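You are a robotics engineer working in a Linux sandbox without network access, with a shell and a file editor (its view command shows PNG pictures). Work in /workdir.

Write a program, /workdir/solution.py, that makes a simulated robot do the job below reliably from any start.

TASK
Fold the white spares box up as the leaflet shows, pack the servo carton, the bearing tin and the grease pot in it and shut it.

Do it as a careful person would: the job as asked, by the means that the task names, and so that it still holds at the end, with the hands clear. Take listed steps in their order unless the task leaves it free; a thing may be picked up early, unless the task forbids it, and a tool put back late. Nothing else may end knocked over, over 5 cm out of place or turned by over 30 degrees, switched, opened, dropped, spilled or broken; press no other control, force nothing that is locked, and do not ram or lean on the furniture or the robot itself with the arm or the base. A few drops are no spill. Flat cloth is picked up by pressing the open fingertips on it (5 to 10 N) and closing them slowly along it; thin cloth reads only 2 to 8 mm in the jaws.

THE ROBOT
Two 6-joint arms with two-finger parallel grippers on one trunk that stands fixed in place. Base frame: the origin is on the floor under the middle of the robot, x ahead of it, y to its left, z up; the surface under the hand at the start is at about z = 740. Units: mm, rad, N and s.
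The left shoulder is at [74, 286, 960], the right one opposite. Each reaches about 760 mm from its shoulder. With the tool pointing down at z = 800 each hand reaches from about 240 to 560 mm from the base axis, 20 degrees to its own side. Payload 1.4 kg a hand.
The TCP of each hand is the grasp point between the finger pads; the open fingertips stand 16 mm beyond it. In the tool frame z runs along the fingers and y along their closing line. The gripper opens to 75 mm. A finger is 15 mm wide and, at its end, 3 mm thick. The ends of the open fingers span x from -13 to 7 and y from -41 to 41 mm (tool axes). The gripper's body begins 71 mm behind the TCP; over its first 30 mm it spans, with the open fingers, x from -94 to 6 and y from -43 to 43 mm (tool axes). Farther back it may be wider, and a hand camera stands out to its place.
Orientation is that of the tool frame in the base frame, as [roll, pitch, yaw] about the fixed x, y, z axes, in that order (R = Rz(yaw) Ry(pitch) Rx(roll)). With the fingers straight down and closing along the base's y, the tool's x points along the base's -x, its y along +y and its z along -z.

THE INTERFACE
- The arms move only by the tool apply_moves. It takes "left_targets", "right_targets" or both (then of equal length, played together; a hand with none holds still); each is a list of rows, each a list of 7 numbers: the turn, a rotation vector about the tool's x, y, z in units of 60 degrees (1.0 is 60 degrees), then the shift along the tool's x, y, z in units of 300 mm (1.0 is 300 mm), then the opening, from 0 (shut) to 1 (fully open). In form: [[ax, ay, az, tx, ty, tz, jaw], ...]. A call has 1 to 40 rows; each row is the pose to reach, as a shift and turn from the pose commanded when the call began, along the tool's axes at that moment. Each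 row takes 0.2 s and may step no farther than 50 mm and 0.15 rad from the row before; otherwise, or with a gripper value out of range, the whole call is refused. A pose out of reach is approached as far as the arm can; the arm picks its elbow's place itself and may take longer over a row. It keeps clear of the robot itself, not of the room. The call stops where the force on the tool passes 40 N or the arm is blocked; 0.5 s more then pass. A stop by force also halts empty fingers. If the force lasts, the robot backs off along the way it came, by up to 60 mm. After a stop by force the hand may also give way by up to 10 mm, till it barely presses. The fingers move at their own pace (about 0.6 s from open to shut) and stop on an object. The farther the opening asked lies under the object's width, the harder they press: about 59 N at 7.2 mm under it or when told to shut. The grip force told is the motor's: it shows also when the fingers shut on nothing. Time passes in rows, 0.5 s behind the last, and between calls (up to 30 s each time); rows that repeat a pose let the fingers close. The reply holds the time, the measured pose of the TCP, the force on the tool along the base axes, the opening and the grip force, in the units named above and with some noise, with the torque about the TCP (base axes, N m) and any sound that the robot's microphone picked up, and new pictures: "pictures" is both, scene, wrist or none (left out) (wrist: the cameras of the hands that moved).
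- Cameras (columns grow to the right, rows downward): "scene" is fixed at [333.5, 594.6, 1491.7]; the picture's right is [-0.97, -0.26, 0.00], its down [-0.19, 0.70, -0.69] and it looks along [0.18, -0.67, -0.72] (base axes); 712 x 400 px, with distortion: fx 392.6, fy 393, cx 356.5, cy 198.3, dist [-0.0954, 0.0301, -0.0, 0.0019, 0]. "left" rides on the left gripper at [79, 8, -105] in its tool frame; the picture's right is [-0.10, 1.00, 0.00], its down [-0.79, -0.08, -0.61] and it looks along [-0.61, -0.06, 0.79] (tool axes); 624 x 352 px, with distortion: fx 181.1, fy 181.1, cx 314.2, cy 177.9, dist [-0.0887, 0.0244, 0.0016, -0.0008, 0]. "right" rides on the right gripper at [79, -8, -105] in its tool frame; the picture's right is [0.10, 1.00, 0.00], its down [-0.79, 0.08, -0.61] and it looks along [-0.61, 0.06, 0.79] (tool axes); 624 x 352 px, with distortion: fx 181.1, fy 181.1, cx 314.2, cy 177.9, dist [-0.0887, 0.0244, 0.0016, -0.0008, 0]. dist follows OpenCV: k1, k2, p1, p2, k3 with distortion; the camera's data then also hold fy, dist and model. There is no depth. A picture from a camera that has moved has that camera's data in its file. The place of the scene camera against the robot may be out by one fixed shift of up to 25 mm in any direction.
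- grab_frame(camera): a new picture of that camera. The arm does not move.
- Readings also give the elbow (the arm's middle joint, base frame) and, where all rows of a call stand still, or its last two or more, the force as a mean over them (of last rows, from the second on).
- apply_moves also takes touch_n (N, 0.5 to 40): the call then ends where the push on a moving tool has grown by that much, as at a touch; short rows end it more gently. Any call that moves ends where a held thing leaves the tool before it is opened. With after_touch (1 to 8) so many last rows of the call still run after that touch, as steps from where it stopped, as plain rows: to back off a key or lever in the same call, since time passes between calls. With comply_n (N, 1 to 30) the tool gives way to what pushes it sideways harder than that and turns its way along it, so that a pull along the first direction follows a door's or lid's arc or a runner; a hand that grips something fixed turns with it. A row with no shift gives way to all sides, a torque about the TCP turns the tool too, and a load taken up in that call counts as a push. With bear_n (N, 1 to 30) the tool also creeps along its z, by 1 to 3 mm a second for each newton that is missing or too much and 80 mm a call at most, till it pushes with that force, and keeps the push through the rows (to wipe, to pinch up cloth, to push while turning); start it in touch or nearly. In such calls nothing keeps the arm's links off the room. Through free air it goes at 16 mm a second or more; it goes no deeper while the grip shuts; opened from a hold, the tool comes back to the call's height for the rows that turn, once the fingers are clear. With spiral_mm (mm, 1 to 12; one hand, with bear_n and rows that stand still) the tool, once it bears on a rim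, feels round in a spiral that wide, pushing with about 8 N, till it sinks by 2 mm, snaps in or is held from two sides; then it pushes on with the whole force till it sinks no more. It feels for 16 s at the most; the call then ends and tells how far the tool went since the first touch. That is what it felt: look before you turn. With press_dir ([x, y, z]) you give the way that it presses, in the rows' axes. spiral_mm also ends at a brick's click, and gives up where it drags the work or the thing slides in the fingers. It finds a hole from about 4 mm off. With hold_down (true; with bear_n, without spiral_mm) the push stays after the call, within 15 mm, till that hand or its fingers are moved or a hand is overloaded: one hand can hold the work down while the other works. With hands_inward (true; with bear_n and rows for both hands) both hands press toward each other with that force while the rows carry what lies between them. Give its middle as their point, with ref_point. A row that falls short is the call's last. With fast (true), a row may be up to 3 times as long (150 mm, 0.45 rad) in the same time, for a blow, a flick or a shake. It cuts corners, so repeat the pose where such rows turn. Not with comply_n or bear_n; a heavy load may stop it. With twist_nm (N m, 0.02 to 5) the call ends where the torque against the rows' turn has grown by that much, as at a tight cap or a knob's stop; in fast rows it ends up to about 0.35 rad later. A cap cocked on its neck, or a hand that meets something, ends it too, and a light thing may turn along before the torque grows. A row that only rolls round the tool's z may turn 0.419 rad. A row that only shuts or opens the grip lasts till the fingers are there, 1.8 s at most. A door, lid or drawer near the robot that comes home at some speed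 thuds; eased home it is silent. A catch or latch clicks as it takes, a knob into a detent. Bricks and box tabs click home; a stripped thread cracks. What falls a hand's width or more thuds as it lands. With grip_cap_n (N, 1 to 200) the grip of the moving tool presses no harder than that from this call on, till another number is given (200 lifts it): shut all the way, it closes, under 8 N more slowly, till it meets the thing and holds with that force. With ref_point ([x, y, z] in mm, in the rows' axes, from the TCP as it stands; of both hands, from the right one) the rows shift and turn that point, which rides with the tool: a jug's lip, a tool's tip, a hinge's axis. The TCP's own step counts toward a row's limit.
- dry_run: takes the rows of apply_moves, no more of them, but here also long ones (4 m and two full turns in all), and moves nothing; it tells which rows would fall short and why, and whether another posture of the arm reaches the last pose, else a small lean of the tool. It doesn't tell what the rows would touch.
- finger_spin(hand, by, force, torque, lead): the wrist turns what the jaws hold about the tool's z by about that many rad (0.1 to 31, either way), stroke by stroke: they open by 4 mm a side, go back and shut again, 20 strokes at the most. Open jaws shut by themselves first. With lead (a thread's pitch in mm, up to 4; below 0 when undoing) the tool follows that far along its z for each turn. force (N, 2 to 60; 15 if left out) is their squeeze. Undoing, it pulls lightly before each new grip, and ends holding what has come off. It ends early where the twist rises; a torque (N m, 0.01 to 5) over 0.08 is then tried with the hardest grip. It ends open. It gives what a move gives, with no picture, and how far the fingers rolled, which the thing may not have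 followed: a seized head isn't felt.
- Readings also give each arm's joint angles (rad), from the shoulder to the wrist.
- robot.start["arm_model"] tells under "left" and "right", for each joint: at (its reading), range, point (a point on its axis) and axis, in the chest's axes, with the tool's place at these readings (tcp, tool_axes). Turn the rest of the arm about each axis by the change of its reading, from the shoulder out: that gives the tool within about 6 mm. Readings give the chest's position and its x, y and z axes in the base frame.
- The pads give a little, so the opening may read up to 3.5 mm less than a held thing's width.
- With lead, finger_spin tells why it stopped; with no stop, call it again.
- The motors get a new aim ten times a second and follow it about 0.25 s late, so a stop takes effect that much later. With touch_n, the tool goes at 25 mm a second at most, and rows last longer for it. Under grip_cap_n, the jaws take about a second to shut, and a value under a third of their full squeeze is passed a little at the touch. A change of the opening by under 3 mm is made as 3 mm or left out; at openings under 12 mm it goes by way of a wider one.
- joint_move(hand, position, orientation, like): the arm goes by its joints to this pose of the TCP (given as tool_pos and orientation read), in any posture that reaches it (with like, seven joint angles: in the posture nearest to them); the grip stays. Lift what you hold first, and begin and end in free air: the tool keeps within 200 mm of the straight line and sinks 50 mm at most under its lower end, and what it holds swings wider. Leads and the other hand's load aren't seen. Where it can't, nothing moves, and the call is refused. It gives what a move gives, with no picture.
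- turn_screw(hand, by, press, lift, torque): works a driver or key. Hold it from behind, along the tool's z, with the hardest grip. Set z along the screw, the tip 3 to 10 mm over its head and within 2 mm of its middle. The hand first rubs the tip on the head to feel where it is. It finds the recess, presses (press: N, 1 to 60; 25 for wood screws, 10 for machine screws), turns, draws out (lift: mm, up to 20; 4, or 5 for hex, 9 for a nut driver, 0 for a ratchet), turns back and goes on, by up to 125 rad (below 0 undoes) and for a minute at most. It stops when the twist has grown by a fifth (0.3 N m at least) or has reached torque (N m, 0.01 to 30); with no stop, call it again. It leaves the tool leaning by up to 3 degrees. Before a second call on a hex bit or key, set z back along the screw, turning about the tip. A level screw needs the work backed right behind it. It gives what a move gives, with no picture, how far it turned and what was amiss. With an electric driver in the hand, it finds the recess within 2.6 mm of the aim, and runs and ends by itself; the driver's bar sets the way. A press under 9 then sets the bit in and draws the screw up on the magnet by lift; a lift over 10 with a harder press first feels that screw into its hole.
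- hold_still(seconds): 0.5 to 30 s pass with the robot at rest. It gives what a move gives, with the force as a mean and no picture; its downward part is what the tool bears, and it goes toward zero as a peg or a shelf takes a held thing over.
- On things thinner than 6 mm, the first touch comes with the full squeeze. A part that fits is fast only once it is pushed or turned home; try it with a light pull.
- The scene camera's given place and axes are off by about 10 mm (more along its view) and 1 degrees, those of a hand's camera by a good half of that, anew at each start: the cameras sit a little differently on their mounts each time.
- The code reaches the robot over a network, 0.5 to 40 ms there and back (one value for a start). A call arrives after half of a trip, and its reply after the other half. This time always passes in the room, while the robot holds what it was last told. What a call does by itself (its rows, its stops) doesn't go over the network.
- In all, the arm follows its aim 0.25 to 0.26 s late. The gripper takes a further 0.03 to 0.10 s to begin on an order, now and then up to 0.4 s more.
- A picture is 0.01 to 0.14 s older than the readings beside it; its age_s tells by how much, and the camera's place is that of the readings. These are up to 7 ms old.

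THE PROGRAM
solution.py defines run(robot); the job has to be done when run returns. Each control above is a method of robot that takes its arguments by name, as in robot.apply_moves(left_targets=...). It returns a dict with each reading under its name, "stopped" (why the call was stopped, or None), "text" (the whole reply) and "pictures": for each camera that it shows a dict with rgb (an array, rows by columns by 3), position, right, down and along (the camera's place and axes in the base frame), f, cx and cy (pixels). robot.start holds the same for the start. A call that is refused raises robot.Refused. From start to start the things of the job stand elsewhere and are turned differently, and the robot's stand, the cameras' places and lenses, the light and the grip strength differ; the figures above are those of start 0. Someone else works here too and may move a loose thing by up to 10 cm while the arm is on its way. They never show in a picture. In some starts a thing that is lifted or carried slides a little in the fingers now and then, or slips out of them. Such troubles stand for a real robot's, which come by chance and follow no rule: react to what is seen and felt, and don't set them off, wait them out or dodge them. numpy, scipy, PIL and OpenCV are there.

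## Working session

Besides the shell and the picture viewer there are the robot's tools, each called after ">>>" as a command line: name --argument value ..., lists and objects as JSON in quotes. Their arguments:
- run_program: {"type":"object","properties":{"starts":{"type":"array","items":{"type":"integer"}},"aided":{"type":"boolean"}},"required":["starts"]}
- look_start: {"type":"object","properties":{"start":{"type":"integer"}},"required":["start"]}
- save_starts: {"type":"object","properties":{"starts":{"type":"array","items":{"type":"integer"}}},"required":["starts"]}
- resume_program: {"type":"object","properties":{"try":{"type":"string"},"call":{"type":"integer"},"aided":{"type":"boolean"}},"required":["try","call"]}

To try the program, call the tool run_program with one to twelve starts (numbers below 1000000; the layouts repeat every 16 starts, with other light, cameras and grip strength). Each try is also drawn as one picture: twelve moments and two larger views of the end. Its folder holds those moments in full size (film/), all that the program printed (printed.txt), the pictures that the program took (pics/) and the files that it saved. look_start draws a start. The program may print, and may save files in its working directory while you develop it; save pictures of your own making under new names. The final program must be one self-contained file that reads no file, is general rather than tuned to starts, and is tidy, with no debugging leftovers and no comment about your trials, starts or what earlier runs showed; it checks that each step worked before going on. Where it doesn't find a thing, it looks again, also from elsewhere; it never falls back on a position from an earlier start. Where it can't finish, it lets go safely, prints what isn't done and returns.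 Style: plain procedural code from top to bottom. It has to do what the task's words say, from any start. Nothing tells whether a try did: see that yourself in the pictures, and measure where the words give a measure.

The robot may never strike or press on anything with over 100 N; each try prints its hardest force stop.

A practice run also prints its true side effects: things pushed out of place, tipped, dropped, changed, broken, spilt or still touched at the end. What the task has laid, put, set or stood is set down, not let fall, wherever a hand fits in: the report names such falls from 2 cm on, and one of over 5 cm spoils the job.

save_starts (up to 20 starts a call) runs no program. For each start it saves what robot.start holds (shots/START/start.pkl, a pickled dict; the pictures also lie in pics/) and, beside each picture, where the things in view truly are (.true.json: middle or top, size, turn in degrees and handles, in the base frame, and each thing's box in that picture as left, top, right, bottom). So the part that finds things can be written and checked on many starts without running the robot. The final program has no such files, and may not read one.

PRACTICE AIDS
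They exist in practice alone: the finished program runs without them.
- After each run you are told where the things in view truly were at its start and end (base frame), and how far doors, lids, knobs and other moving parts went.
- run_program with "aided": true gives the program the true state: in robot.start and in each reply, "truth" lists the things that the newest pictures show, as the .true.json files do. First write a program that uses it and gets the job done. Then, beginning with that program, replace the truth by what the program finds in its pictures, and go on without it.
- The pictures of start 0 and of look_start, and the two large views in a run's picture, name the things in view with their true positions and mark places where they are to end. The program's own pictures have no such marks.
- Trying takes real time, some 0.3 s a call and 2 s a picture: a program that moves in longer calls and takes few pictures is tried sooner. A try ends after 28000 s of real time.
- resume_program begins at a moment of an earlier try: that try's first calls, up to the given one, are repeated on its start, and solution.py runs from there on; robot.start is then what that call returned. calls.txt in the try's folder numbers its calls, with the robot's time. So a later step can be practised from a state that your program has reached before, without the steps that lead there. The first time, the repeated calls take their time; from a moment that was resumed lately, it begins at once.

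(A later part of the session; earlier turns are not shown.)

```bash
cd /workdir && cat src/a_core.py
```

```text
"""Fold the spares box, pack the three parts and shut it.

Lengths are in mm.  The box frame has its origin on the table under the middle
of the floor panel, y toward the lid and z up.  A hand's pose is the middle of
its fingertips and the tool's axes.
"""
import re

import cv2
import numpy as np
from scipy.ndimage import gaussian_filter1d
from scipy.optimize import least_squares
from scipy.spatial.transform import Rotation

HANDS = ("left", "right")
SIDE = {"left": 1, "right": -1}
TABLE = 740.0
CARD = 3.0
TIP = 16.0
JAW = 75.0
DOWN = np.diag([-1.0, 1.0, -1.0])
UP = np.array([0.0, 0.0, 1.0])
JOINTS = [0, 1, 3, 4, 5, 6]
DEADBAND = np.array([5.0, 12.0, 10.0, 7.0, 6.0, 9.0]) / 1000
STIFFNESS = np.array([76.0, 76.0, 76.0, 10.7, 10.7, 10.0]) * 1000
FLEX = 0.07
MOST_LEAD = 88.0
CELL = 4.0
TABLE_XS, TABLE_YS = np.arange(-260, 1000, CELL), np.arange(-700, 900, CELL)

# Per part: length, width, and the heights between which it has its colour.
PARTS = {"grease pot": (39, 39, 14, 20), "bearing tin": (48, 48, 13, 19), "servo carton": (56, 42, 0, 21)}

# What the program knows: the robot, the arms' state and the filter's estimate.
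S = {}


class Trouble(Exception):
    """A step did not work."""


# ---------------------------------------------------------------- geometry

def vec(*values):
    return np.array(values, float)


def rot(turn):
    return cv2.Rodrigues(np.asarray(turn, float))[0]


def rotvec(matrix):
    return Rotation.from_matrix(matrix).as_rotvec()


def about(axis, degrees):
    return rot(np.eye(3)["xyz".index(axis)] * np.radians(degrees))


def way2(degrees):
    return vec(np.cos(np.radians(degrees)), np.sin(np.radians(degrees)))


def wrap(angle):
    return (angle + np.pi) % (2 * np.pi) - np.pi


def unit(v):
    return v / (np.linalg.norm(v, axis=-1, keepdims=True) + 1e-12)


def blank_panels():
    """The die-cut blank: name -> (parent, point on the crease, outward way, outline)."""
    def strip(half0, y0, half1, y1):
        return [(-half0, y0), (half0, y0), (half1, y1), (-half1, y1)]

    panels = {
        "floor": (None, None, None, strip(91.5, -74.1, 91.5, 74.1)),
        "front": ("floor", (0, -74.1), (0, -1), strip(90.7, -74.1, 90.7, -125)),
        "top": ("front", (0, -125), (0, -1), strip(88.4, -125, 88.4, -132)),
        "inner": ("top", (0, -132), (0, -1), strip(88.2, -132, 85.3, -180.5)),
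        "back": ("floor", (0, 74.1), (0, 1), strip(90.5, 74.1, 90.5, 125.1)),
        "lid": ("back", (0, 125.1), (0, 1), strip(87.2, 125.1, 87.2, 262.6)),
        "flap": ("lid", (0, 262.6), (0, 1), strip(81.3, 262.6, 70, 306)),
    }
    for s, tag in ((-1, "-"), (1, "+")):
        wall = [(91.5, -70.7), (142, -70.7), (142, 70.7), (91.5, 70.7)]
        ear = [(93.6, 70.7), (140, 70.7), (140, 111.5), (131, 129.7), (93.6, 129.7)]
        wing = [(87.2, 131), (100, 136.5), (113.5, 152), (128.5, 179.5), (128.5, 240), (87.2, 257)]
        tab = [(32, -180.5), (67, -180.5), (66, -184), (33, -184)]
        panels["side" + tag] = ("floor", (91.5 * s, 0), (s, 0), [(x * s, y) for x, y in wall])
        for e, end in ((-1, "front"), (1, "back")):
            panels[end + " ear" + tag] = ("side" + tag, (117 * s, 70.7 * e), (0, e),
                                          [(x * s, y * e) for x, y in ear])
        panels["wing" + tag] = ("lid", (87.2 * s, 194), (s, 0), [(x * s, y) for x, y in wing])
        panels["tab" + tag] = ("inner", None, None, [(x * s, y) for x, y in tab])
    for name, (parent, point, way, outline) in panels.items():
        outline = np.array(outline, float)
        if cv2.contourArea(outline.astype(np.float32), oriented=True) < 0:
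            outline = outline[::-1]
        panels[name] = (parent, point, way, outline)
    return panels


PANELS = blank_panels()
CREASES = [name for name in PANELS if PANELS[name][1] is not None]

# Places in the filter's state.  An arm has joint offsets, joint sag, its camera's mount and a fresh error per picture.
ARM = {"left": 0, "right": 18}
SCENE, BOX, FOLD = 36, 42, 48
SHAKE = {"left": FOLD + len(CREASES), "right": FOLD + len(CREASES) + 6}
STATES = SHAKE["right"] + 6
PLACE = [BOX, BOX + 1, BOX + 5]


def box_frame(x=None):
    x = S["x"] if x is None else x
    return x[BOX:BOX + 3] + UP * TABLE, rot([x[BOX + 3], x[BOX + 4], 0]) @ rot(UP * x[BOX + 5])


def fold(name):
    return float(np.degrees(S["x"][FOLD + CREASES.index(name)]))


def panel_frames(x):
    """Per panel (origin, axes) that take the flat blank's coordinates to the base frame."""
    origin, axes = box_frame(x)
    frames = {"floor": (origin + axes[:, 2] * CARD / 2, axes)}
    for name, (parent, point, way, _) in PANELS.items():
        if parent is not None:
            origin, axes = frames[parent]
            if point is not None:
                turn = rot(np.cross(vec(*way, 0), UP) * x[FOLD + CREASES.index(name)])
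                pivot = vec(*point, 0)
                origin, axes = origin + axes @ (pivot - turn @ pivot), axes @ turn
            frames[name] = (origin, axes)
    return frames


# -------------------------------------------------------------- kinematics

def forward(hand, q):
    """Fingertip place, tool axes, and each joint's axis and point."""
    model = S["model"][hand]
    turn, shift, axes, points = np.eye(3), np.zeros(3), [], []
    for axis, point, angle in zip(model["axes"], model["points"], q - model["at"]):
        axes.append(turn @ axis)
        points.append(turn @ point + shift)
        step = rot(axis * angle)
        shift = shift + turn @ (point - step @ point)
        turn = turn @ step
    return turn @ model["tip"] + shift, turn @ model["tool"], np.array(axes), np.array(points)


def inverse(hand, tip, tool, q):
    """Joint angles for a pose, and by how much (mm) they miss it within the joints' range."""
    low, high = S["model"][hand]["range"].T
    for _ in range(40):
        now, axes_now, axes, points = forward(hand, q)
        error = np.r_[tip - now, 150 * rotvec(tool @ axes_now.T)]
        if np.abs(error).max() < 0.02:
            break
        jac = np.vstack([np.cross(axes, now - points).T, 150 * axes.T])
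        step = np.linalg.solve(jac.T @ jac + 10 * np.eye(6), jac.T @ error)
        q = np.clip(q + step * min(1.0, 0.3 / np.abs(step).max()), low, high)
    return q, float(np.linalg.norm(error))


def sag_levers(hand, q):
    """How the hand's weight loads each joint, in dm about its usual lever."""
    tip, tool, axes, points = forward(hand, q)
    levers = np.cross(axes, tip + tool @ vec(-40, 0, -110) - points)[:, 2]
    return (levers - vec(0, -400, -280, 0, 0, 0)) / 100


def true_joints(hand, q, x=None):
    x = S["x"] if x is None else x
    k = ARM[hand]
    return q + x[k:k + 6] + x[k + 6:k + 12] * sag_levers(hand, q)


def motor_joints(hand, tip, tool, q):
    """The readings at which the hand truly has this pose, and how far (mm) it falls short."""
    miss = 0.0
    for _ in range(2):
        off_tip, off_tool = forward(hand, true_joints(hand, q))[:2]
        read_tip, read_tool = forward(hand, q)[:2]
        q, miss = inverse(hand, tip + read_tip - off_tip, read_tool @ off_tool.T @ tool, q)
    off = true_joints(hand, q) - q
    for _ in range(2):
        now, axes_now, axes, points = forward(hand, q + off)
        jac = np.vstack([np.cross(axes, now - points).T, 150 * axes.T])
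        error = np.r_[tip - now, 150 * rotvec(tool @ axes_now.T)]
        if miss < 1:
            q = q + np.linalg.solve(jac.T @ jac + 10 * np.eye(6), jac.T @ error)
    return q, miss


def read_pose(hand, reply):
    tool = Rotation.from_euler("xyz", reply[hand + "_orientation"]).as_matrix()
    return np.array(reply[hand + "_tool_pos"]) + tool[:, 2] * TIP, tool


def read_joints(hand, reply=None):
    reply = reply or S["reply"]
    rough = np.array(reply[hand + "_joint angles"])[JOINTS]
    fine, miss = inverse(hand, *read_pose(hand, reply), rough)
    return fine if miss < 1 and np.abs(fine - rough).max() < 0.02 else rough


def wrench(load):
    """A force, or a force and a moment (N mm), as six numbers."""
    return np.r_[load, np.zeros(6 - len(load))]


def wind_up(hand, q, load):
    """How far the motors' aims must lie ahead for the fingertips to exert a load."""
    tip, _, axes, points = forward(hand, q)
    return np.hstack([np.cross(axes, tip - points), axes]) @ wrench(load) / STIFFNESS


def hand_pose(hand):
    """Where the hand truly is."""
    q = read_joints(hand)
    return forward(hand, true_joints(hand, q) - FLEX * wind_up(hand, q, S["push"][hand]))[:2]


def aimed_pose(hand):
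    """Where the hand was last sent."""
    return (*forward(hand, true_joints(hand, S["aim"][hand]))[:2], S["jaw"][hand], wrench(S["push"][hand]))


def begin(robot):
    start = robot.start
    S.update(robot=robot, reply=start, model={}, aim={}, sent={}, jaw={}, drift={}, push={}, mount={}, white={},
             parts={}, rival=None, adrift=set(), clicks=0, presses=0)
    for hand in HANDS:
        model, chest = start["arm_model"][hand], np.array(start["chest position"])
        tool = Rotation.from_matrix(np.array(model["tool_axes"]).T).as_matrix()
        S["model"][hand] = {
            "at": np.array(model["at"])[JOINTS], "axes": unit(np.array(model["axis"])[JOINTS]),
            "points": np.array(model["point"])[JOINTS] + chest, "tool": tool,
            "tip": np.array(model["tcp"]) + chest + tool[:, 2] * TIP,
            "range": np.array(model["range"])[JOINTS] + vec(0.09, -0.09)}
        S["aim"][hand] = read_joints(hand)
        S["sent"][hand] = read_pose(hand, start)
        S["jaw"][hand] = start[hand + "_opening"]
        S["drift"][hand] = np.zeros(6)
        S["push"][hand] = np.zeros(3)
    arm = [0.03, 0.04, 0.04, 0.06, 0.04, 0.03, 1e-5, 0.006, 0.006, 0.01, 0.01, 0.005, 6, 4, 7, 0.01, 0.01, 0.01]
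    spread = arm + arm + [20] * 3 + [0.02] * 3 + [40, 40, 0.2, 0.001, 0.001, 3] + [0.004] * len(CREASES) + [1] * 12
    S["x"], S["cov"] = np.zeros(STATES), np.diag(np.square(spread))


# ------------------------------------------------------------------ motion
# A pose is (fingertips' middle, tool axes, jaw opening, force that the tips exert).

def tool_axes(heading, lean=(0, 0)):
    """Fingers down, the hand's bulk toward heading (degrees), the tips swung toward lean (degrees)."""
    return rot(np.cross(-UP, np.radians(vec(*lean, 0)))) @ about("z", heading) @ DOWN


def home_joints(hand, tip):
    """A posture from which the usual solution for a pose is found."""
    out = tip - S["model"][hand]["points"][0]
    return vec(np.arctan2(out[1], out[0]) * S["model"][hand]["axes"][0][2], 0.8, 1.3, 0.9, 1.57, 0)


def reachable(hand, pose):
    """The pose, leaned outward as little as the arm needs to get there."""
    tip, tool = pose[:2]
    out = unit((tip - S["model"][hand]["points"][0]) * vec(1, 1, 0))
    for lean in range(0, 66, 2):
        leaned = rot(np.cross(-UP, out) * np.radians(lean)) @ tool
        q, miss = motor_joints(hand, tip, leaned, home_joints(hand, tip))
        if miss < 1 and q[2] > 0.58 and q[3] < S["model"][hand]["range"][3, 1] - 0.04:
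            return (tip, leaned, *pose[2:])
    raise Trouble("the %s hand does not reach %s" % (hand, np.round(tip)))


def joints_for(hand, pose, q):
    q, miss = motor_joints(hand, pose[0], pose[1], q)
    if miss > 3:
        raise Trouble("the %s hand does not reach %s" % (hand, np.round(pose[0])))
    return q


def toward(start, goal):
    """The pose, or as much of the way to it as one row may go."""
    shift, turn = goal[0] - start[0], rotvec(start[1].T @ goal[1])
    share = 1 / max(1.0, np.linalg.norm(shift) / 47, np.linalg.norm(turn) / 0.145)
    return start[0] + share * shift, start[1] @ rot(share * turn)


def row(sent, pose, jaw):
    (tip0, tool0), (tip, tool) = sent, pose
    shift = tool0.T @ (tip - tool[:, 2] * TIP - tip0 + tool0[:, 2] * TIP) / 300
    turn = rotvec(tool0.T @ tool) / (np.pi / 3)
    return [float(v) for v in (*turn, *shift, np.clip(jaw / JAW, 0, 1))]


def resync(hand):
    """After a move fell short: make the commanded pose a known one again."""
    tip, tool = read_pose(hand, S["reply"])
    try:
        S["reply"] = S["robot"].joint_move(
            hand=hand, position=[float(v) for v in tip - tool[:, 2] * TIP],
            orientation=[float(v) for v in Rotation.from_matrix(tool).as_euler("xyz")])
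        S["adrift"].discard(hand)
    except S["robot"].Refused:
        S["adrift"].add(hand)
    S["sent"][hand], S["aim"][hand] = (tip, tool), read_joints(hand)
    S["drift"][hand], S["push"][hand] = np.zeros(6), np.zeros(3)


def play(tracks, slips=3, **options):
    """Run rows of (joints, jaw, force), leading the soft and sticky joints by what they need."""
    steps = {}
    for hand, track in tracks.items():
        before, pose, drift, steps[hand] = S["aim"][hand], S["sent"][hand], S["drift"][hand], []
        for q, jaw, force in track:
            drift = np.clip(drift + (q - before) / (0.25 * DEADBAND), -1, 1)
            lead = drift * DEADBAND + (1 + FLEX) * wind_up(hand, q, force)
            before, pose = q, toward(pose, forward(hand, q + lead))
            steps[hand].append((pose, jaw, q, drift, force))
    for first in range(0, max(map(len, steps.values())), 40):
        batch = {hand: steps[hand][first:first + 40] for hand in steps}
        rows = {hand + "_targets": [row(S["sent"][hand], pose, jaw) for pose, jaw, *_ in batch[hand]]
                for hand in steps}
        reply = S["reply"] = S["robot"].apply_moves(**rows, **options)
        for hand in steps:
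            S["sent"][hand], S["jaw"][hand], S["aim"][hand], S["drift"][hand], S["push"][hand] = batch[hand][-1]
        S["clicks"] += str(reply.get("heard")).count("click")
        note("move", reply)  #D
        short = [str(value) for key, value in reply.items() if "out of reach" in key]
        if reply["stopped"] or short:
            held = {hand: (S["aim"][hand], S["jaw"][hand], S["push"][hand]) for hand in HANDS}
            for hand in HANDS if reply["stopped"] else steps:
                resync(hand)
            slipped = re.search(r"row (\d+).*left the tool", reply["stopped"] or "")
            slight = not reply["stopped"] and max(map(float, re.findall(r"short by ([\d.]+) mm", str(short))), default=9) < 3
            if not (slipped or slight) or not slips:
                raise Trouble("a move ended early: %s" % (reply["stopped"] or short[0]))
            return play(resumed(tracks, first + (int(slipped[1]) if slipped else 40) - 1, held), slips - 1)


def resumed(tracks, index, held):
    """Tracks that go on from a row after a stop has made both arms go slack."""
    count = max(map(len, tracks.values()))
    index, rest = min(index, count - 1), {}
    for hand in HANDS:
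        track = tracks.get(hand, [held[hand]] * count)[index:]
        (q, jaw, force), start = track[0], S["aim"][hand]
        rest[hand] = [(start + f * (q - start), jaw, f * force) for f in np.linspace(0, 1, 9)[1:-1]] + track
    return rest


def move(paths, step=30.0, rest=0, **options):
    """Take each hand in straight lines through its poses, at most step mm to a row and slowly onto the table."""
    now = {hand: aimed_pose(hand) for hand in paths}
    tracks = {hand: [(S["aim"][hand],)] for hand in paths}
    for i in range(max(map(len, paths.values()))):
        goal = {hand: path[min(i, len(path) - 1)] for hand, path in paths.items()}
        goal = {hand: (*reachable(hand, pose)[:3], wrench(pose[3])) for hand, pose in goal.items()}
        turns = {hand: rotvec(now[hand][1].T @ goal[hand][1]) for hand in paths}
        shares, rows = np.linspace(0, 1, 41), np.full(40, 1e-3)
        for hand in paths:
            shift, turn = np.linalg.norm(goal[hand][0] - now[hand][0]), np.linalg.norm(turns[hand])
            change = goal[hand][3] - now[hand][3]
            push = np.linalg.norm(change[:3]) + np.linalg.norm(change[3:]) / 200
            count = max(shift / step, shift / 40 + turn / 1.5 + push / 3.5, turn / 0.11 + push / 3.5, turn * 60 / step)
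            heights = np.linspace(*(pose[0][2] - TABLE + 6 * pose[3][2] for pose in (now[hand], goal[hand])), 41)
            rows = np.maximum(rows, np.maximum(count / 40, -np.diff(np.clip(heights, -7, 15)) / 4))
        rows = np.r_[0, np.cumsum(rows)]
        for hand in paths:
            for f in np.interp(np.linspace(0, rows[-1], int(np.ceil(rows[-1] - 1e-6)) + 1)[1:], rows, shares):
                tip, jaw, force = (now[hand][k] + f * (goal[hand][k] - now[hand][k]) for k in (0, 2, 3))
                q = joints_for(hand, (tip, now[hand][1] @ rot(f * turns[hand])), tracks[hand][-1][0])
                lead = np.linalg.norm(forward(hand, q + wind_up(hand, q, force))[0] - forward(hand, q)[0])
                tracks[hand].append((q, jaw, force * MOST_LEAD / max(lead, MOST_LEAD)))
        now = goal
    play({hand: track[1:] + track[-1:] * rest for hand, track in tracks.items()}, **options)


def travel(paths):
    """Take each hand through its poses in free air, by its joints."""
    tracks = {}
    for hand, path in paths.items():
        q, jaw, tracks[hand] = S["aim"][hand], S["jaw"][hand], []
        for pose in path:
            goal = joints_for(hand, reachable(hand, pose), home_joints(hand, pose[0]))
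            shares = np.linspace(0, 1, 41)
            way = [forward(hand, q + f * (goal - q))[:2] for f in shares]
            rows = np.cumsum([0] + [max(np.linalg.norm(b[0] - a[0]) / 38, np.linalg.norm(rotvec(a[1].T @ b[1])) / 0.115)
                                    + 1e-6 for a, b in zip(way, way[1:])])
            for f in np.interp(np.linspace(0, rows[-1], int(np.ceil(rows[-1])) + 1)[1:], rows, shares):
                tracks[hand].append((q + f * (goal - q), jaw + f * (pose[2] - jaw), np.zeros(3)))
            q, jaw = goal, pose[2]
    count = max(map(len, tracks.values()))
    play({hand: track + track[-1:] * (count - len(track)) for hand, track in tracks.items()})
    for hand in S["adrift"] & set(paths):
        resync(hand)
```

```bash
cd /workdir/dev && python3 v2.py 66_start15 83:85,91:93 ob
```

```text
(no output)
```

View /workdir/pics/a.png

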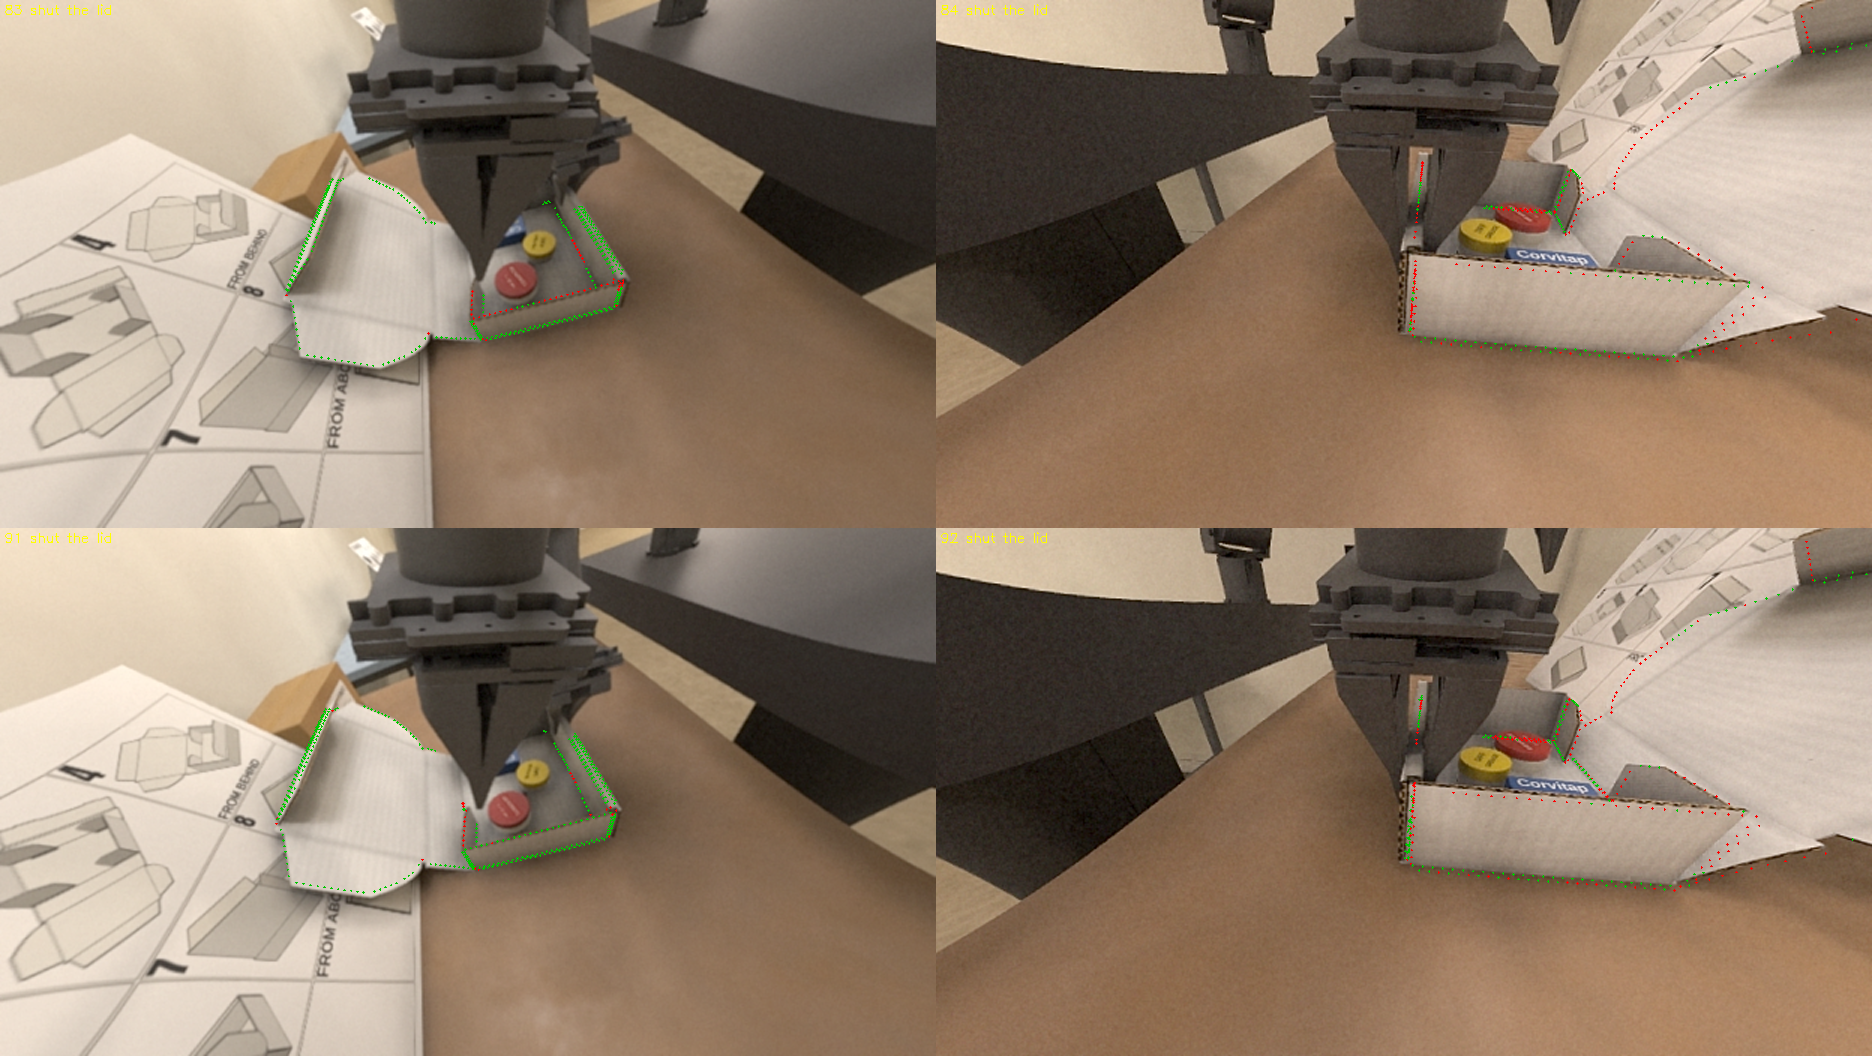

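```bash
cd /workdir/dev && cat ser.py; python3 ser.py 066_start15 shut 0 16 B lid flap W- W+; python3 ser.py 066_start13 shut 0 30 B lid flap W- W+
```

```text
# ser.py RUN tagprefix first count names...: truth time series of moves within a tag
import pickle,sys,numpy as np,glob
N={'S-':'left side','S+':'right side','FE-':'left front ear','FE+':'right front ear','BE-':'left back ear','BE+':'right back ear','F':'front wall','T':'wall top','I':'inner wall','B':'back wall','lid':'lid','flap':'lid flap','W-':'left lid wing','W+':'right lid wing'}
L=pickle.load(open(glob.glob('../runs/*%s/log.pkl'%sys.argv[1])[0],'rb'))['log']; T={}; i=0; box=''
for n,e in enumerate(L):
    r=e.get('reply')
    if not r: continue
    seen=set()
    for t in r.get('truth',[]):
        if 'now' in t: T[t['name'][17:]]=t['now']; seen.add(t['name'][17:])
        if t['name']=='white spares box': box='%.0f,%.0f,%.0f,%.0f'%(*t['centre'][:2],t['yaw'],t['tilt'])
    if e['tag'] and e['tag'].startswith(sys.argv[2]):
        if int(sys.argv[3])<=i<int(sys.argv[3])+int(sys.argv[4]):
            o=' '.join('%s%.0f%s'%(k,T[N[k]],'' if N[k] in seen else '?') for k in sys.argv[5:])
            if 'right_opening' in r: o+=' j%.0f,%.0f z%.0f,%.0f'%(r['left_opening'],r['right_opening'],r['left_tool_pos'][2]-756,r['right_tool_pos'][2]-756)
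            print(i,e['kind'][0],'t%.0f'%r.get('clock',0),box,o)
        i+=1
0 m t952 417,-11,-91,0 B42 lid8? flap101? W-0 W+0? j75,44 z172,84
1 m t954 417,-11,-91,0 B42 lid8? flap101? W-0 W+0? j75,44 z172,18
2 m t956 414,-11,-92,0 B42 lid8? flap101? W-0 W+0? j75,9 z172,18
3 m t958 414,-11,-92,0 B42 lid8? flap101? W-0 W+0? j75,9 z172,18
4 m t962 414,-11,-92,0 B42? lid8 flap101 W-0 W+0? j59,9 z165,18
5 m t966 414,-11,-92,0 B42 lid8? flap101? W-0 W+0? j59,9 z150,18
6 m t967 414,-11,-92,0 B42 lid8? flap101? W-0 W+0? j18,9 z144,18
7 m t969 414,-11,-92,0 B42 lid8? flap101? W-0 W+0? j0,9 z147,18
8 s t0 414,-11,-92,0 B42 lid8? flap101? W-0 W+0?
9 s t0 414,-11,-92,0 B42 lid8? flap101? W-0 W+0?
10 m t972 414,-11,-92,0 B42 lid8? flap101? W-0 W+0? j14,9 z147,18
11 m t973 414,-11,-92,0 B42 lid8? flap101? W-0 W+0? j14,9 z190,18
12 m t975 414,-11,-92,0 B42 lid8? flap101? W-0 W+0? j14,23 z190,16
13 m t976 414,-11,-92,0 B42? lid8? flap101 W-0 W+0? j14,23 z190,124
14 m t980 414,-11,-92,0 B42? lid8? flap101? W-0 W+0 j75,75 z172,170
15 s t0 414,-11,-92,0 B42? lid8? flap101? W-0 W+0
0 m t981 418,-6,-92,0 B39 lid10? flap102? W-0 W+0? j75,45 z170,83
1 m t982 418,-6,-92,0 B39 lid10? flap102? W-0 W+0? j75,45 z170,20
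2 m t984 417,-6,-92,0 B39 lid10? flap102? W-0 W+0? j75,9 z170,20
3 m t986 417,-6,-92,0 B39 lid10? flap102? W-0 W+0? j75,9 z170,19
4 m t990 417,-6,-92,0 B39? lid10 flap102 W-0 W+0? j61,9 z162,19
5 m t995 417,-6,-92,0 B39 lid10? flap102? W-0 W+0? j61,9 z151,19
6 m t996 417,-6,-92,0 B39 lid10? flap102? W-0 W+0? j18,9 z148,19
7 m t998 417,-6,-92,0 B39 lid10? flap102? W-0 W+0? j0,9 z148,19
8 s t0 417,-6,-92,0 B39 lid10? flap102? W-0 W+0?
9 s t0 417,-6,-92,0 B39 lid10? flap102? W-0 W+0?
10 m t1001 417,-6,-92,0 B39 lid10? flap102? W-0 W+0? j14,9 z145,19
11 m t1002 417,-6,-92,0 B39 lid10? flap102? W-0 W+0? j14,9 z192,19
12 m t1003 417,-6,-92,0 B39 lid10? flap102? W-0 W+0? j14,22 z192,16
13 m t1005 417,-6,-92,0 B39? lid10? flap102 W-0 W+0? j14,22 z192,123
14 m t1008 417,-6,-92,0 B39? lid10? flap102? W-0 W+0 j75,75 z170,167
15 s t0 417,-6,-92,0 B39? lid10? flap102? W-0 W+0
16 s t0 417,-6,-92,0 B39? lid10? flap102? W-0 W+0
17 m t1018 417,-6,-92,0 B39 lid10? flap102? W-0 W+0? j75,45 z170,81
18 m t1020 417,-6,-92,0 B39 lid10? flap102? W-0 W+0? j75,45 z170,19
19 m t1022 417,-6,-92,0 B39 lid10? flap102? W-0 W+0? j75,9 z170,18
20 m t1023 417,-6,-92,0 B39 lid10? flap102? W-0 W+0? j75,9 z170,18
21 m t1027 417,-6,-92,0 B39? lid10 flap102 W-0 W+0? j62,9 z162,18
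22 m t1031 417,-6,-92,0 B39 lid10? flap102? W-0 W+0? j62,9 z151,17
23 m t1032 417,-5,-92,0 B39 lid10? flap102? W-0 W+0? j18,9 z147,17
24 m t1034 417,-5,-92,0 B39 lid10? flap102? W-0 W+0? j0,9 z148,17
25 s t0 417,-5,-92,0 B39 lid10? flap102? W-0 W+0?
26 s t0 417,-5,-92,0 B39 lid10? flap102? W-0 W+0?
27 m t1037 417,-5,-92,0 B39 lid10? flap102? W-0 W+0? j14,9 z146,17
28 m t1038 417,-5,-92,0 B39 lid10? flap102? W-0 W+0? j14,9 z192,17
29 m t1040 417,-5,-92,0 B39 lid10? flap102? W-0 W+0? j14,22 z192,17
```

```bash
cd /workdir/dev && python3 v2.py 66_start15 81:83,85:87 ob; sed -n '/^def front_grip/,$p' ../src/e_fold.py
```

```text
def front_grip(x, z, jaw, turn, down=0.0, lean=0, place=None):
    return at(x, -70.6, z, turn, (lean, 0), jaw, (0, 0, -down), frame=plan_frame(place))


def pinch_front(x, down=0.0, lean=0, turn=None):
    """Take the rolled front wall between the fingers."""
    hand = S["hands"][1]
    if turn is None:
        turn = min((0, 180), key=lambda turn: wrist_turn(hand, front_grip(x, 22, 0, turn)))
    travel({hand: [front_grip(x, 85, 45, turn, 0, lean)]})
    move({hand: [front_grip(x, 22, 45, turn, 0, lean)]})
    move({hand: [front_grip(x, 22, 5, turn, 0, lean)]}, rest=4)
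    if not 5.5 < opening(hand) < 16:
        raise Trouble("the fingers did not get the front wall")
    if down:
        move({hand: [front_grip(x, 21, 5, turn, down, lean)]})


def press_ears():
    """Bend the back ears right round to their walls, so that they stay clear of the back crease."""
    hand, other = S["hands"]
    pinch_front(0, 10, 20)
    for side, angle in zip((-1, 1), ear_angles(1)):
        def pose(degrees, force=0.0, z=30):
            c, s = way2(degrees)
            return at((91.5 - 43 * s) * side, 70.7 + 43 * c, z, -90, (6 * side, -39), 0, (-force * side * c, -force * s, 0))

        if angle < 90:
            expect(panel("back ear", side), 95, 15)
            travel({hand: [pose(angle - 35, z=85)]})
            move({hand: [pose(angle - 35), pose(70, 0.3), pose(100, 1), pose(125, 1.6), pose(150, 2.2), pose(168, 3.5)]}, step=10, rest=20)
            tsay("  pressed %s" % ints(fingers(hand)))  #D
            move({hand: [pose(150), pose(120), pose(95), pose(70), pose(65, z=85)]}, step=15)
    travel({hand: [standing_by(hand)]})
    let_go(other)


def slide_box(goal, x):
    """Slide and turn the box by its front wall, as far toward a place as the wrist turns."""
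    hand, start, change = S["hands"][1], S["x"][PLACE], way_to(goal)
    places = [start + f * change for f in np.linspace(0, 1, 9)]
    counts = {turn: np.cumprod([wrist_turn(hand, front_grip(x, 23, 5, turn, place=place)) < 102 for place in places]).sum()
              for turn in (0, 180)}
    turn = max(counts, key=counts.get)
    pinch_front(x, turn=turn)
    loosen_box(12, 5)
    move({hand: [front_grip(x, 23, 5, turn, place=place) for place in places[:counts[turn]]]}, step=15, rest=1)
    S["x"][PLACE] = places[counts[turn] - 1]
    let_go(hand)
```

View /workdir/pics/a.png

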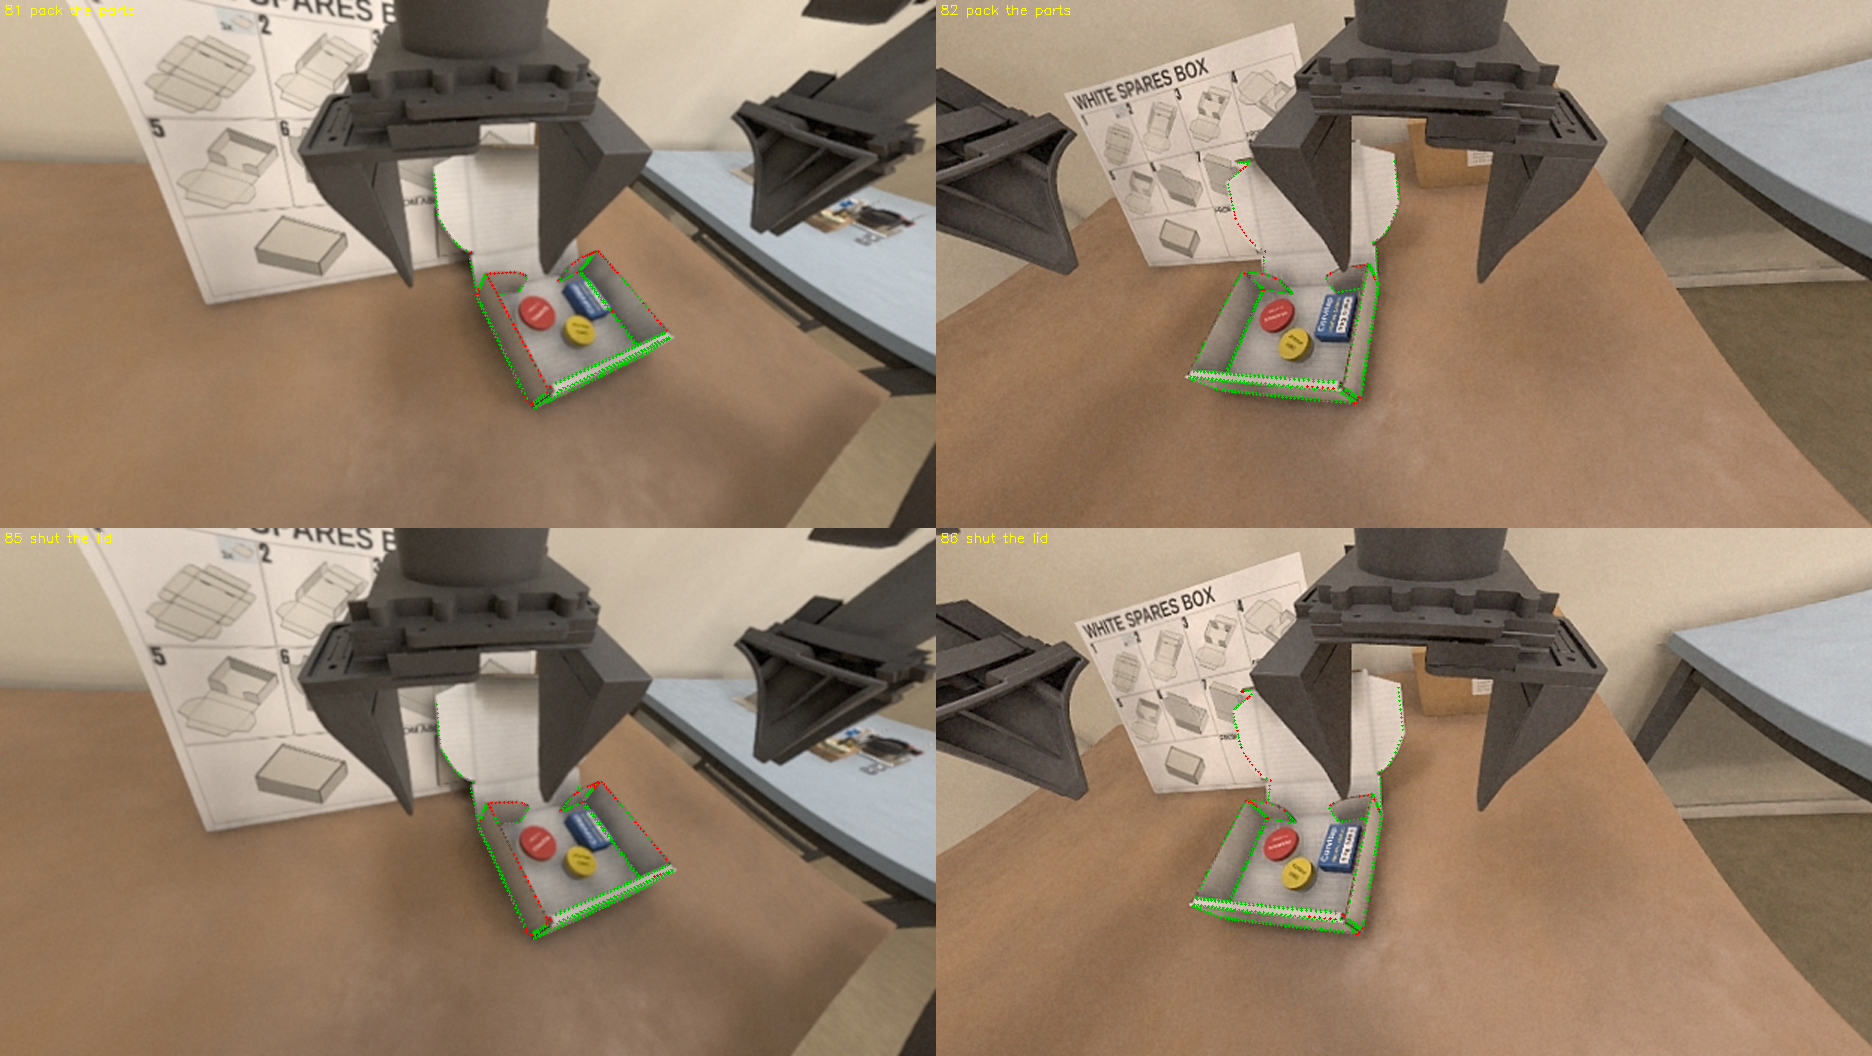

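```bash
cd /workdir && cat src/d_ready.py
```

```text
# --------------------------------------------------------------- getting ready

def measure(shot):
    """Learn a camera's and its arm's errors from a picture of the flat blank."""
    fresh = shot["camera"] not in S["white"]
    tips = find_fingertips(shot) if fresh and shot["camera"] != "scene" else None
    if tips is not None:
        fit_mount(shot, tips)
    for searching in (True,) if fresh else (False, True):
        prior, cov = belief()
        start = prior.copy()
        if searching:
            start[PLACE] = find_box(shot, range(-44, 45, 4) if S["white"] else range(-180, 180, 4))
        if searching and (not fresh or np.abs(start - prior)[PLACE].max() > 55):
            prior[PLACE] = start[PLACE]
            cov[PLACE, PLACE] += np.square([60, 60, 0.3])
        x, cov, matches, points = refine([shot], start, prior, cov, (24, 16, 10, 6, 4, 3, 3))
        note("fit", None, x=x); say("  measure", shot["camera"][0], searching, tips is not None, matches, points, ints(x[PLACE] * (1, 1, 57.3)))  #D
        if matches > max(60, 0.55 * points):
            S["x"], S["cov"] = x, cov
            if fresh:
                learn_white(shot)
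            return True
    return False


def find_blank(robot):
    """Find the flat blank in the scene camera's picture, and plan where to work on it."""
    shot = develop(dict(robot.start["pictures"]["scene"], camera="scene", jaws={hand: opening(hand) for hand in HANDS},
                        joints={hand: read_joints(hand) for hand in HANDS}))
    for hand in HANDS:
        resync(hand)
    if not measure(shot):
        park(*HANDS)
        shot = snap("scene")
        if not measure(shot):
            raise Trouble("the flat box was not found")
    S["mirror"] = 1 if np.cos(S["x"][BOX + 5]) > 0 else -1
    S["hands"], S["stage"] = HANDS[::S["mirror"]], "body"
    nearest, farthest = blank_points(S["x"][PLACE])[:, 0].min(), free_depth(shot)
    depth = np.clip(nearest + 100, 385, 400)
    S["blank place"] = table_place(min(depth, farthest - 178), 30, 20)
    S["body place"] = table_place(min(396, farthest - 143), 30, 20)
    S["lid place"] = table_place(min(depth, farthest - 140), -60, 0)
    S["shut place"] = table_place(min(420, farthest - 105), 0, -90)
    say("plan", ints(vec(nearest, farthest)), [ints(S[k + " place"] * (1, 1, 57.3)) for k in ("blank", "body", "lid", "shut")])  #D


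def blank_points(place):
    """Points all over the flat blank, lying at a place."""
    points = np.vstack([EDGE_PLACE, corners((-45, 0, 45), range(-140, 260, 40), (0,))])
    return (points @ rot(UP * place[2]).T)[:, :2] + place[:2]


def meet_blank():
    """Let both hand cameras find the blank."""
    for higher in (30, 80, 130):
        middle = blank_points(S["x"][PLACE]).mean(0)
        travel({hand: [over(hand, max(middle[0], 350), middle[1] + 150 * SIDE[hand], 130 + higher)] for hand in HANDS})
        if all([measure(shot) for shot in [snap(hand) for hand in HANDS]]):
            return
    raise Trouble("the hand cameras do not find the flat box")


def survey(views):
    """Look at the flat blank from some sides, to learn where the hands truly are."""
    for hand, other in (HANDS, HANDS[::-1]):
        park(other)
        for x, y, z, turn, lean in views:
            side, (box_x, box_y) = SIDE[hand], S["x"][PLACE[:2]]
            travel({hand: [over(hand, max(box_x, 350) + x, box_y + y * side, z, turn * side, (0, lean * side))]})
            measure(snap(hand))


def drag_blank(goal):
    """Slide the blank to a place with a fingertip of each hand on it."""
    start, change, spots = S["x"][PLACE], way_to(goal), {}
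    for hand, y in zip(S["hands"], (200, -155)):
        middle = at(0, y, 0, 0, frame=plan_frame(start + change / 2))[0]
        spots[hand] = (np.clip(400 - middle[0], -55, 55), y)

    def pose(hand, share, z, force=0.0, pull=0.0):
        point, ahead = (at(*spots[hand], z, 0, frame=plan_frame(start + f * change))[0] for f in (share, share + 0.01))
        return (*over(hand, *point[:2], z, jaw=0)[:3], pull * unit(ahead - point) - force * UP)

    travel({hand: [pose(hand, 0, 60)] for hand in HANDS})
    move({hand: [pose(hand, 0, CARD - 2), pose(hand, 0, CARD - 2, 6)] for hand in HANDS}, rest=1)
    move({hand: [pose(hand, f, CARD - 2, 6, 3.5) for f in (0.03, 0.25, 0.5, 0.75, 1)] for hand in HANDS}, step=14, rest=1)
    lift_off(*HANDS, height=60)
    S["x"][PLACE] = start + change
    loosen_box(12, 4)


def settle_blank():
    """Bring the blank to its place, and finish measuring the arms there."""
    for _ in range(5):
        if lies_at(S["blank place"], 14, 4):
            survey([(-10, 0, 150, 0, 0), (40, 20, 70, 40, 0), (-20, -50, 70, -50, -15), (20, 40, 90, 70, -20)])
        if lies_at(S["blank place"], 18, 5):
            S["cov"][:BOX], S["cov"][:, :BOX] = 0, 0
            S["cov"][range(BOX), range(BOX)] = 1e-10
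            return
        attempt("slide the flat box", drag_blank, S["blank place"])
        meet_blank()
    raise Trouble("could not move the flat box to where the hands reach it")


# -------------------------------------------------------------- the three parts

def find_parts(names):
    """Look over the table with the right hand until these parts are found."""
    missing = list(names)
    for x, y in ((420, -230), (340, -140), (480, -320), (480, -110), (330, -330), (400, 20)):
        travel({"right": [over("right", x, y, 195)]})
        shot = snap("right")
        for name in list(missing):
            found = find_part(shot, name)
            if found is not None:
                S["parts"][name] = found[0]
                missing.remove(name)
                spotted(name, found)  #D
        if not missing:
            return
    raise Trouble("the %s was not found" % missing[0])


def inside(name, margin=0.0):
    """Whether a part lies on the box's floor, clear of where the wings and the flap go."""
    origin, axes = plan_frame()
    x, y, _ = ((part_corners(name, S["parts"][name]) - origin) @ axes).T
    return np.abs(x).max() < 81 + margin and -54 - margin < y.min() and y.max() < 68 + margin


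def grasp_for(name):
    """The pose round a part that comes easily to the arm and keeps clear of the chest and of other things."""
    x, y, yaw = S["parts"][name]
    length, width = PARTS[name][:2]
    ahead, boxed = bearing("right", vec(x, y))[0], S["stage"] == "turned" and inside(name, 25)
    others = np.vstack([part_corners(other, place) for other, place in S["parts"].items() if other != name])[:, :2]
    if S["stage"] == "turned":
        origin, axes = plan_frame()
        walls = EDGE_PLACE[EDGE_PANEL == 0] * vec(1, 0.95, 1) @ axes.T + origin
        others = np.vstack([others, walls[:, :2]])
    turns = np.arange(-90, 91, 15) if length == width else (np.degrees(yaw) - ahead + 90) % 180 - vec(270, 90, -90)
    options = []
    for turn in turns[np.abs(turns) < 104]:
        for lean in (-10, 0, 12, 24)[:2 if x > 330 else 4]:
            pose = reachable("right", over("right", x, y, 4 + CARD * boxed, turn, -lean * way2(ahead + turn), width + (14 if boxed else 22)))
            q = joints_for("right", pose, home_joints("right", pose[0]))
            solid = np.vstack(arm_parts("right", q, pose[2])[:5])
            chest = np.maximum(solid[:, 0] - 160, solid[:, 2] - 872).min()
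            spots = (pose[0] + corners((5, -8, -20, -40)[:3 + boxed], (-pose[2] / 2 - 3, pose[2] / 2 + 3), (0,)) @ pose[1].T)[:, :2]
            room = np.linalg.norm(spots[:, None] - others, axis=2).min()
            cost = abs(turn) / 90 + lean / 30 + 12 * abs(pose[1][2, 1]) + max(28 - chest, 0) / 3 + max(12 - room, 0) / 2
            options.append((cost, pose))
    return min(options, key=lambda option: option[0])[1]


def carry_part(name, point, heading, height):
    """Pick a part up, carry it just high enough and set it down at a point."""
    hand, width = "right", PARTS[name][1]
    past_lid = [over(hand, S["x"][BOX], S["x"][BOX + 1] - 170, height + 40)] * (S["stage"] == "turned" and not inside(name, 25))
    if past_lid:
        travel({hand: past_lid})
    for _ in range(4):
        before = S["parts"][name]
        travel({hand: [raised(grasp_for(name), 115, JAW), raised(grasp_for(name), 75, JAW)]})
        found = find_part(snap(hand), name)
        if found is None:
            find_parts([name])
            continue
        S["parts"][name] = found[0]
        spotted(name, found)  #D
        if np.hypot(*(found[0] - before)[:2]) < 15:
            break
    tip, tool, jaw, _ = grasp = grasp_for(name)
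    move({hand: [raised(grasp, 58), (tip, tool, jaw, -1.5 * UP)]}, step=20)
    move({hand: [(tip, tool, 0, -UP)]}, rest=5, grip_cap_n=30)
    low, held = hand_pose(hand)[0][2] - TABLE, opening(hand)
    say("  grasp", name, held, low, ints(hand_pose(hand)[0] - tip))  #D
    if abs(held - width + 1) > 5:
        raise Trouble("the fingers did not get the " + name)
    goal = (point + UP * low, about("z", heading - np.degrees(np.arctan2(-tool[1, 0], -tool[0, 0]))) @ tool, 0, -3 * UP)
    origin = (vec(*tip[:2], TABLE + low), tool, 0, -3 * UP)
    way = [origin] + [(pose[0], *goal[1:]) for pose in past_lid if point[1] > pose[0][1]] + [goal]
    for way in (way, way[::-1]):
        move({hand: [raised(pose, low + height) for pose in way[:1] + way + way[-1:]] + way[-1:]}, step=25, rest=1, slips=0)
        if opening(hand) < held - 6:
            raise Trouble("the %s slipped out" % name)
        if hand_pose(hand)[0][2] < way[-1][0][2] + 10:
            break
    move({hand: [(*way[-1][:2], held + 11, -UP)]}, rest=2, grip_cap_n=200)
    lift_off(hand, height=height + 30)
    if way[-1] is origin:
        raise Trouble("something lay where the %s was to go" % name)
    S["parts"][name] = vec(*point[:2], np.radians(heading))


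def needed_room():
    """Points of the table that the box will pass over."""
    stops = [S["x"][PLACE], S["blank place"], S["lid place"]] if S["stage"] == "body" else [S["x"][PLACE]]
    places = [a + f * way_to(b, a) for a, b in zip(stops, stops[1:]) for f in np.linspace(0, 1, 7)]
    body = [S[key][:2] + radius * way2(angle) for key in ("lid place", "shut place")
            for angle in range(0, 360, 10) for radius in (40, 90, 130)]
    return np.vstack([blank_points(place) for place in places + [S["shut place"]]] + [body])


def well_placed(point, room, margin):
    reach = bearing("right", point)[1]
    return point[0] > 320 - margin and reach < 485 + margin and np.linalg.norm(room - point[:2], axis=1).min() > 72 - margin


def put_aside(name):
    """Move a part to the nearest spot that the box will not cover and that the hand reaches well."""
    room, here = needed_room(), S["parts"][name][:2]
    others = np.array([place[:2] for other, place in S["parts"].items() if other != name])
    spots = [spot[:2] for spot in corners(range(330, 580, 10), range(-385, -150, 10), (0,))
             if well_placed(spot, room, 0) and np.linalg.norm(others - spot[:2], axis=1).min() > 76]
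    if not spots:
        raise Trouble("there is no free spot for the " + name)
    spot = min(spots, key=lambda spot: np.linalg.norm(spot - here))
    carry_part(name, vec(*spot, TABLE), bearing("right", spot)[0], 62 if S["stage"] == "turned" else 42)


def clear_table():
    """Move the parts out of the way of the folding."""
    park("left")
    for _ in range(7):
        find_parts(PARTS)
        room = needed_room()
        names = [name for name in PARTS if not well_placed(S["parts"][name], room, 12)]
        if not names:
            return
        for name in sorted(names, key=lambda name: S["parts"][name][1]):
            if not attempt("move the %s aside" % name, put_aside, name):
                break
    raise Trouble("could not move the parts out of the way")


def check_packing():
    """Look into the box, and then over the table for what is not in it."""
    travel({"right": [at(15 * S["mirror"], 30, 150, 90 + 15 * S["mirror"], (0, 10), JAW)]})
    shot = snap("right")
    found = {name: find_part(shot, name) for name in PARTS}
    S["parts"].update({name: part[0] for name, part in found.items() if part is not None})
    [spotted(name, part) for name, part in found.items() if part is not None]  #D
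    if None in found.values():
        find_parts([name for name in PARTS if found[name] is None])


def pack():
    park("left")
    check_packing()
    for name, x, y in (("grease pot", 0, -22), ("bearing tin", -42, 20), ("servo carton", 42, 20)):
        if not inside(name):
            if not inside(name, 25) and not well_placed(S["parts"][name], np.zeros((1, 2)), 25):
                put_aside(name)
            carry_part(name, at(x * S["mirror"], y, CARD, 0)[0], np.degrees(S["x"][BOX + 5]) + 90, 62)
    check_packing()
```

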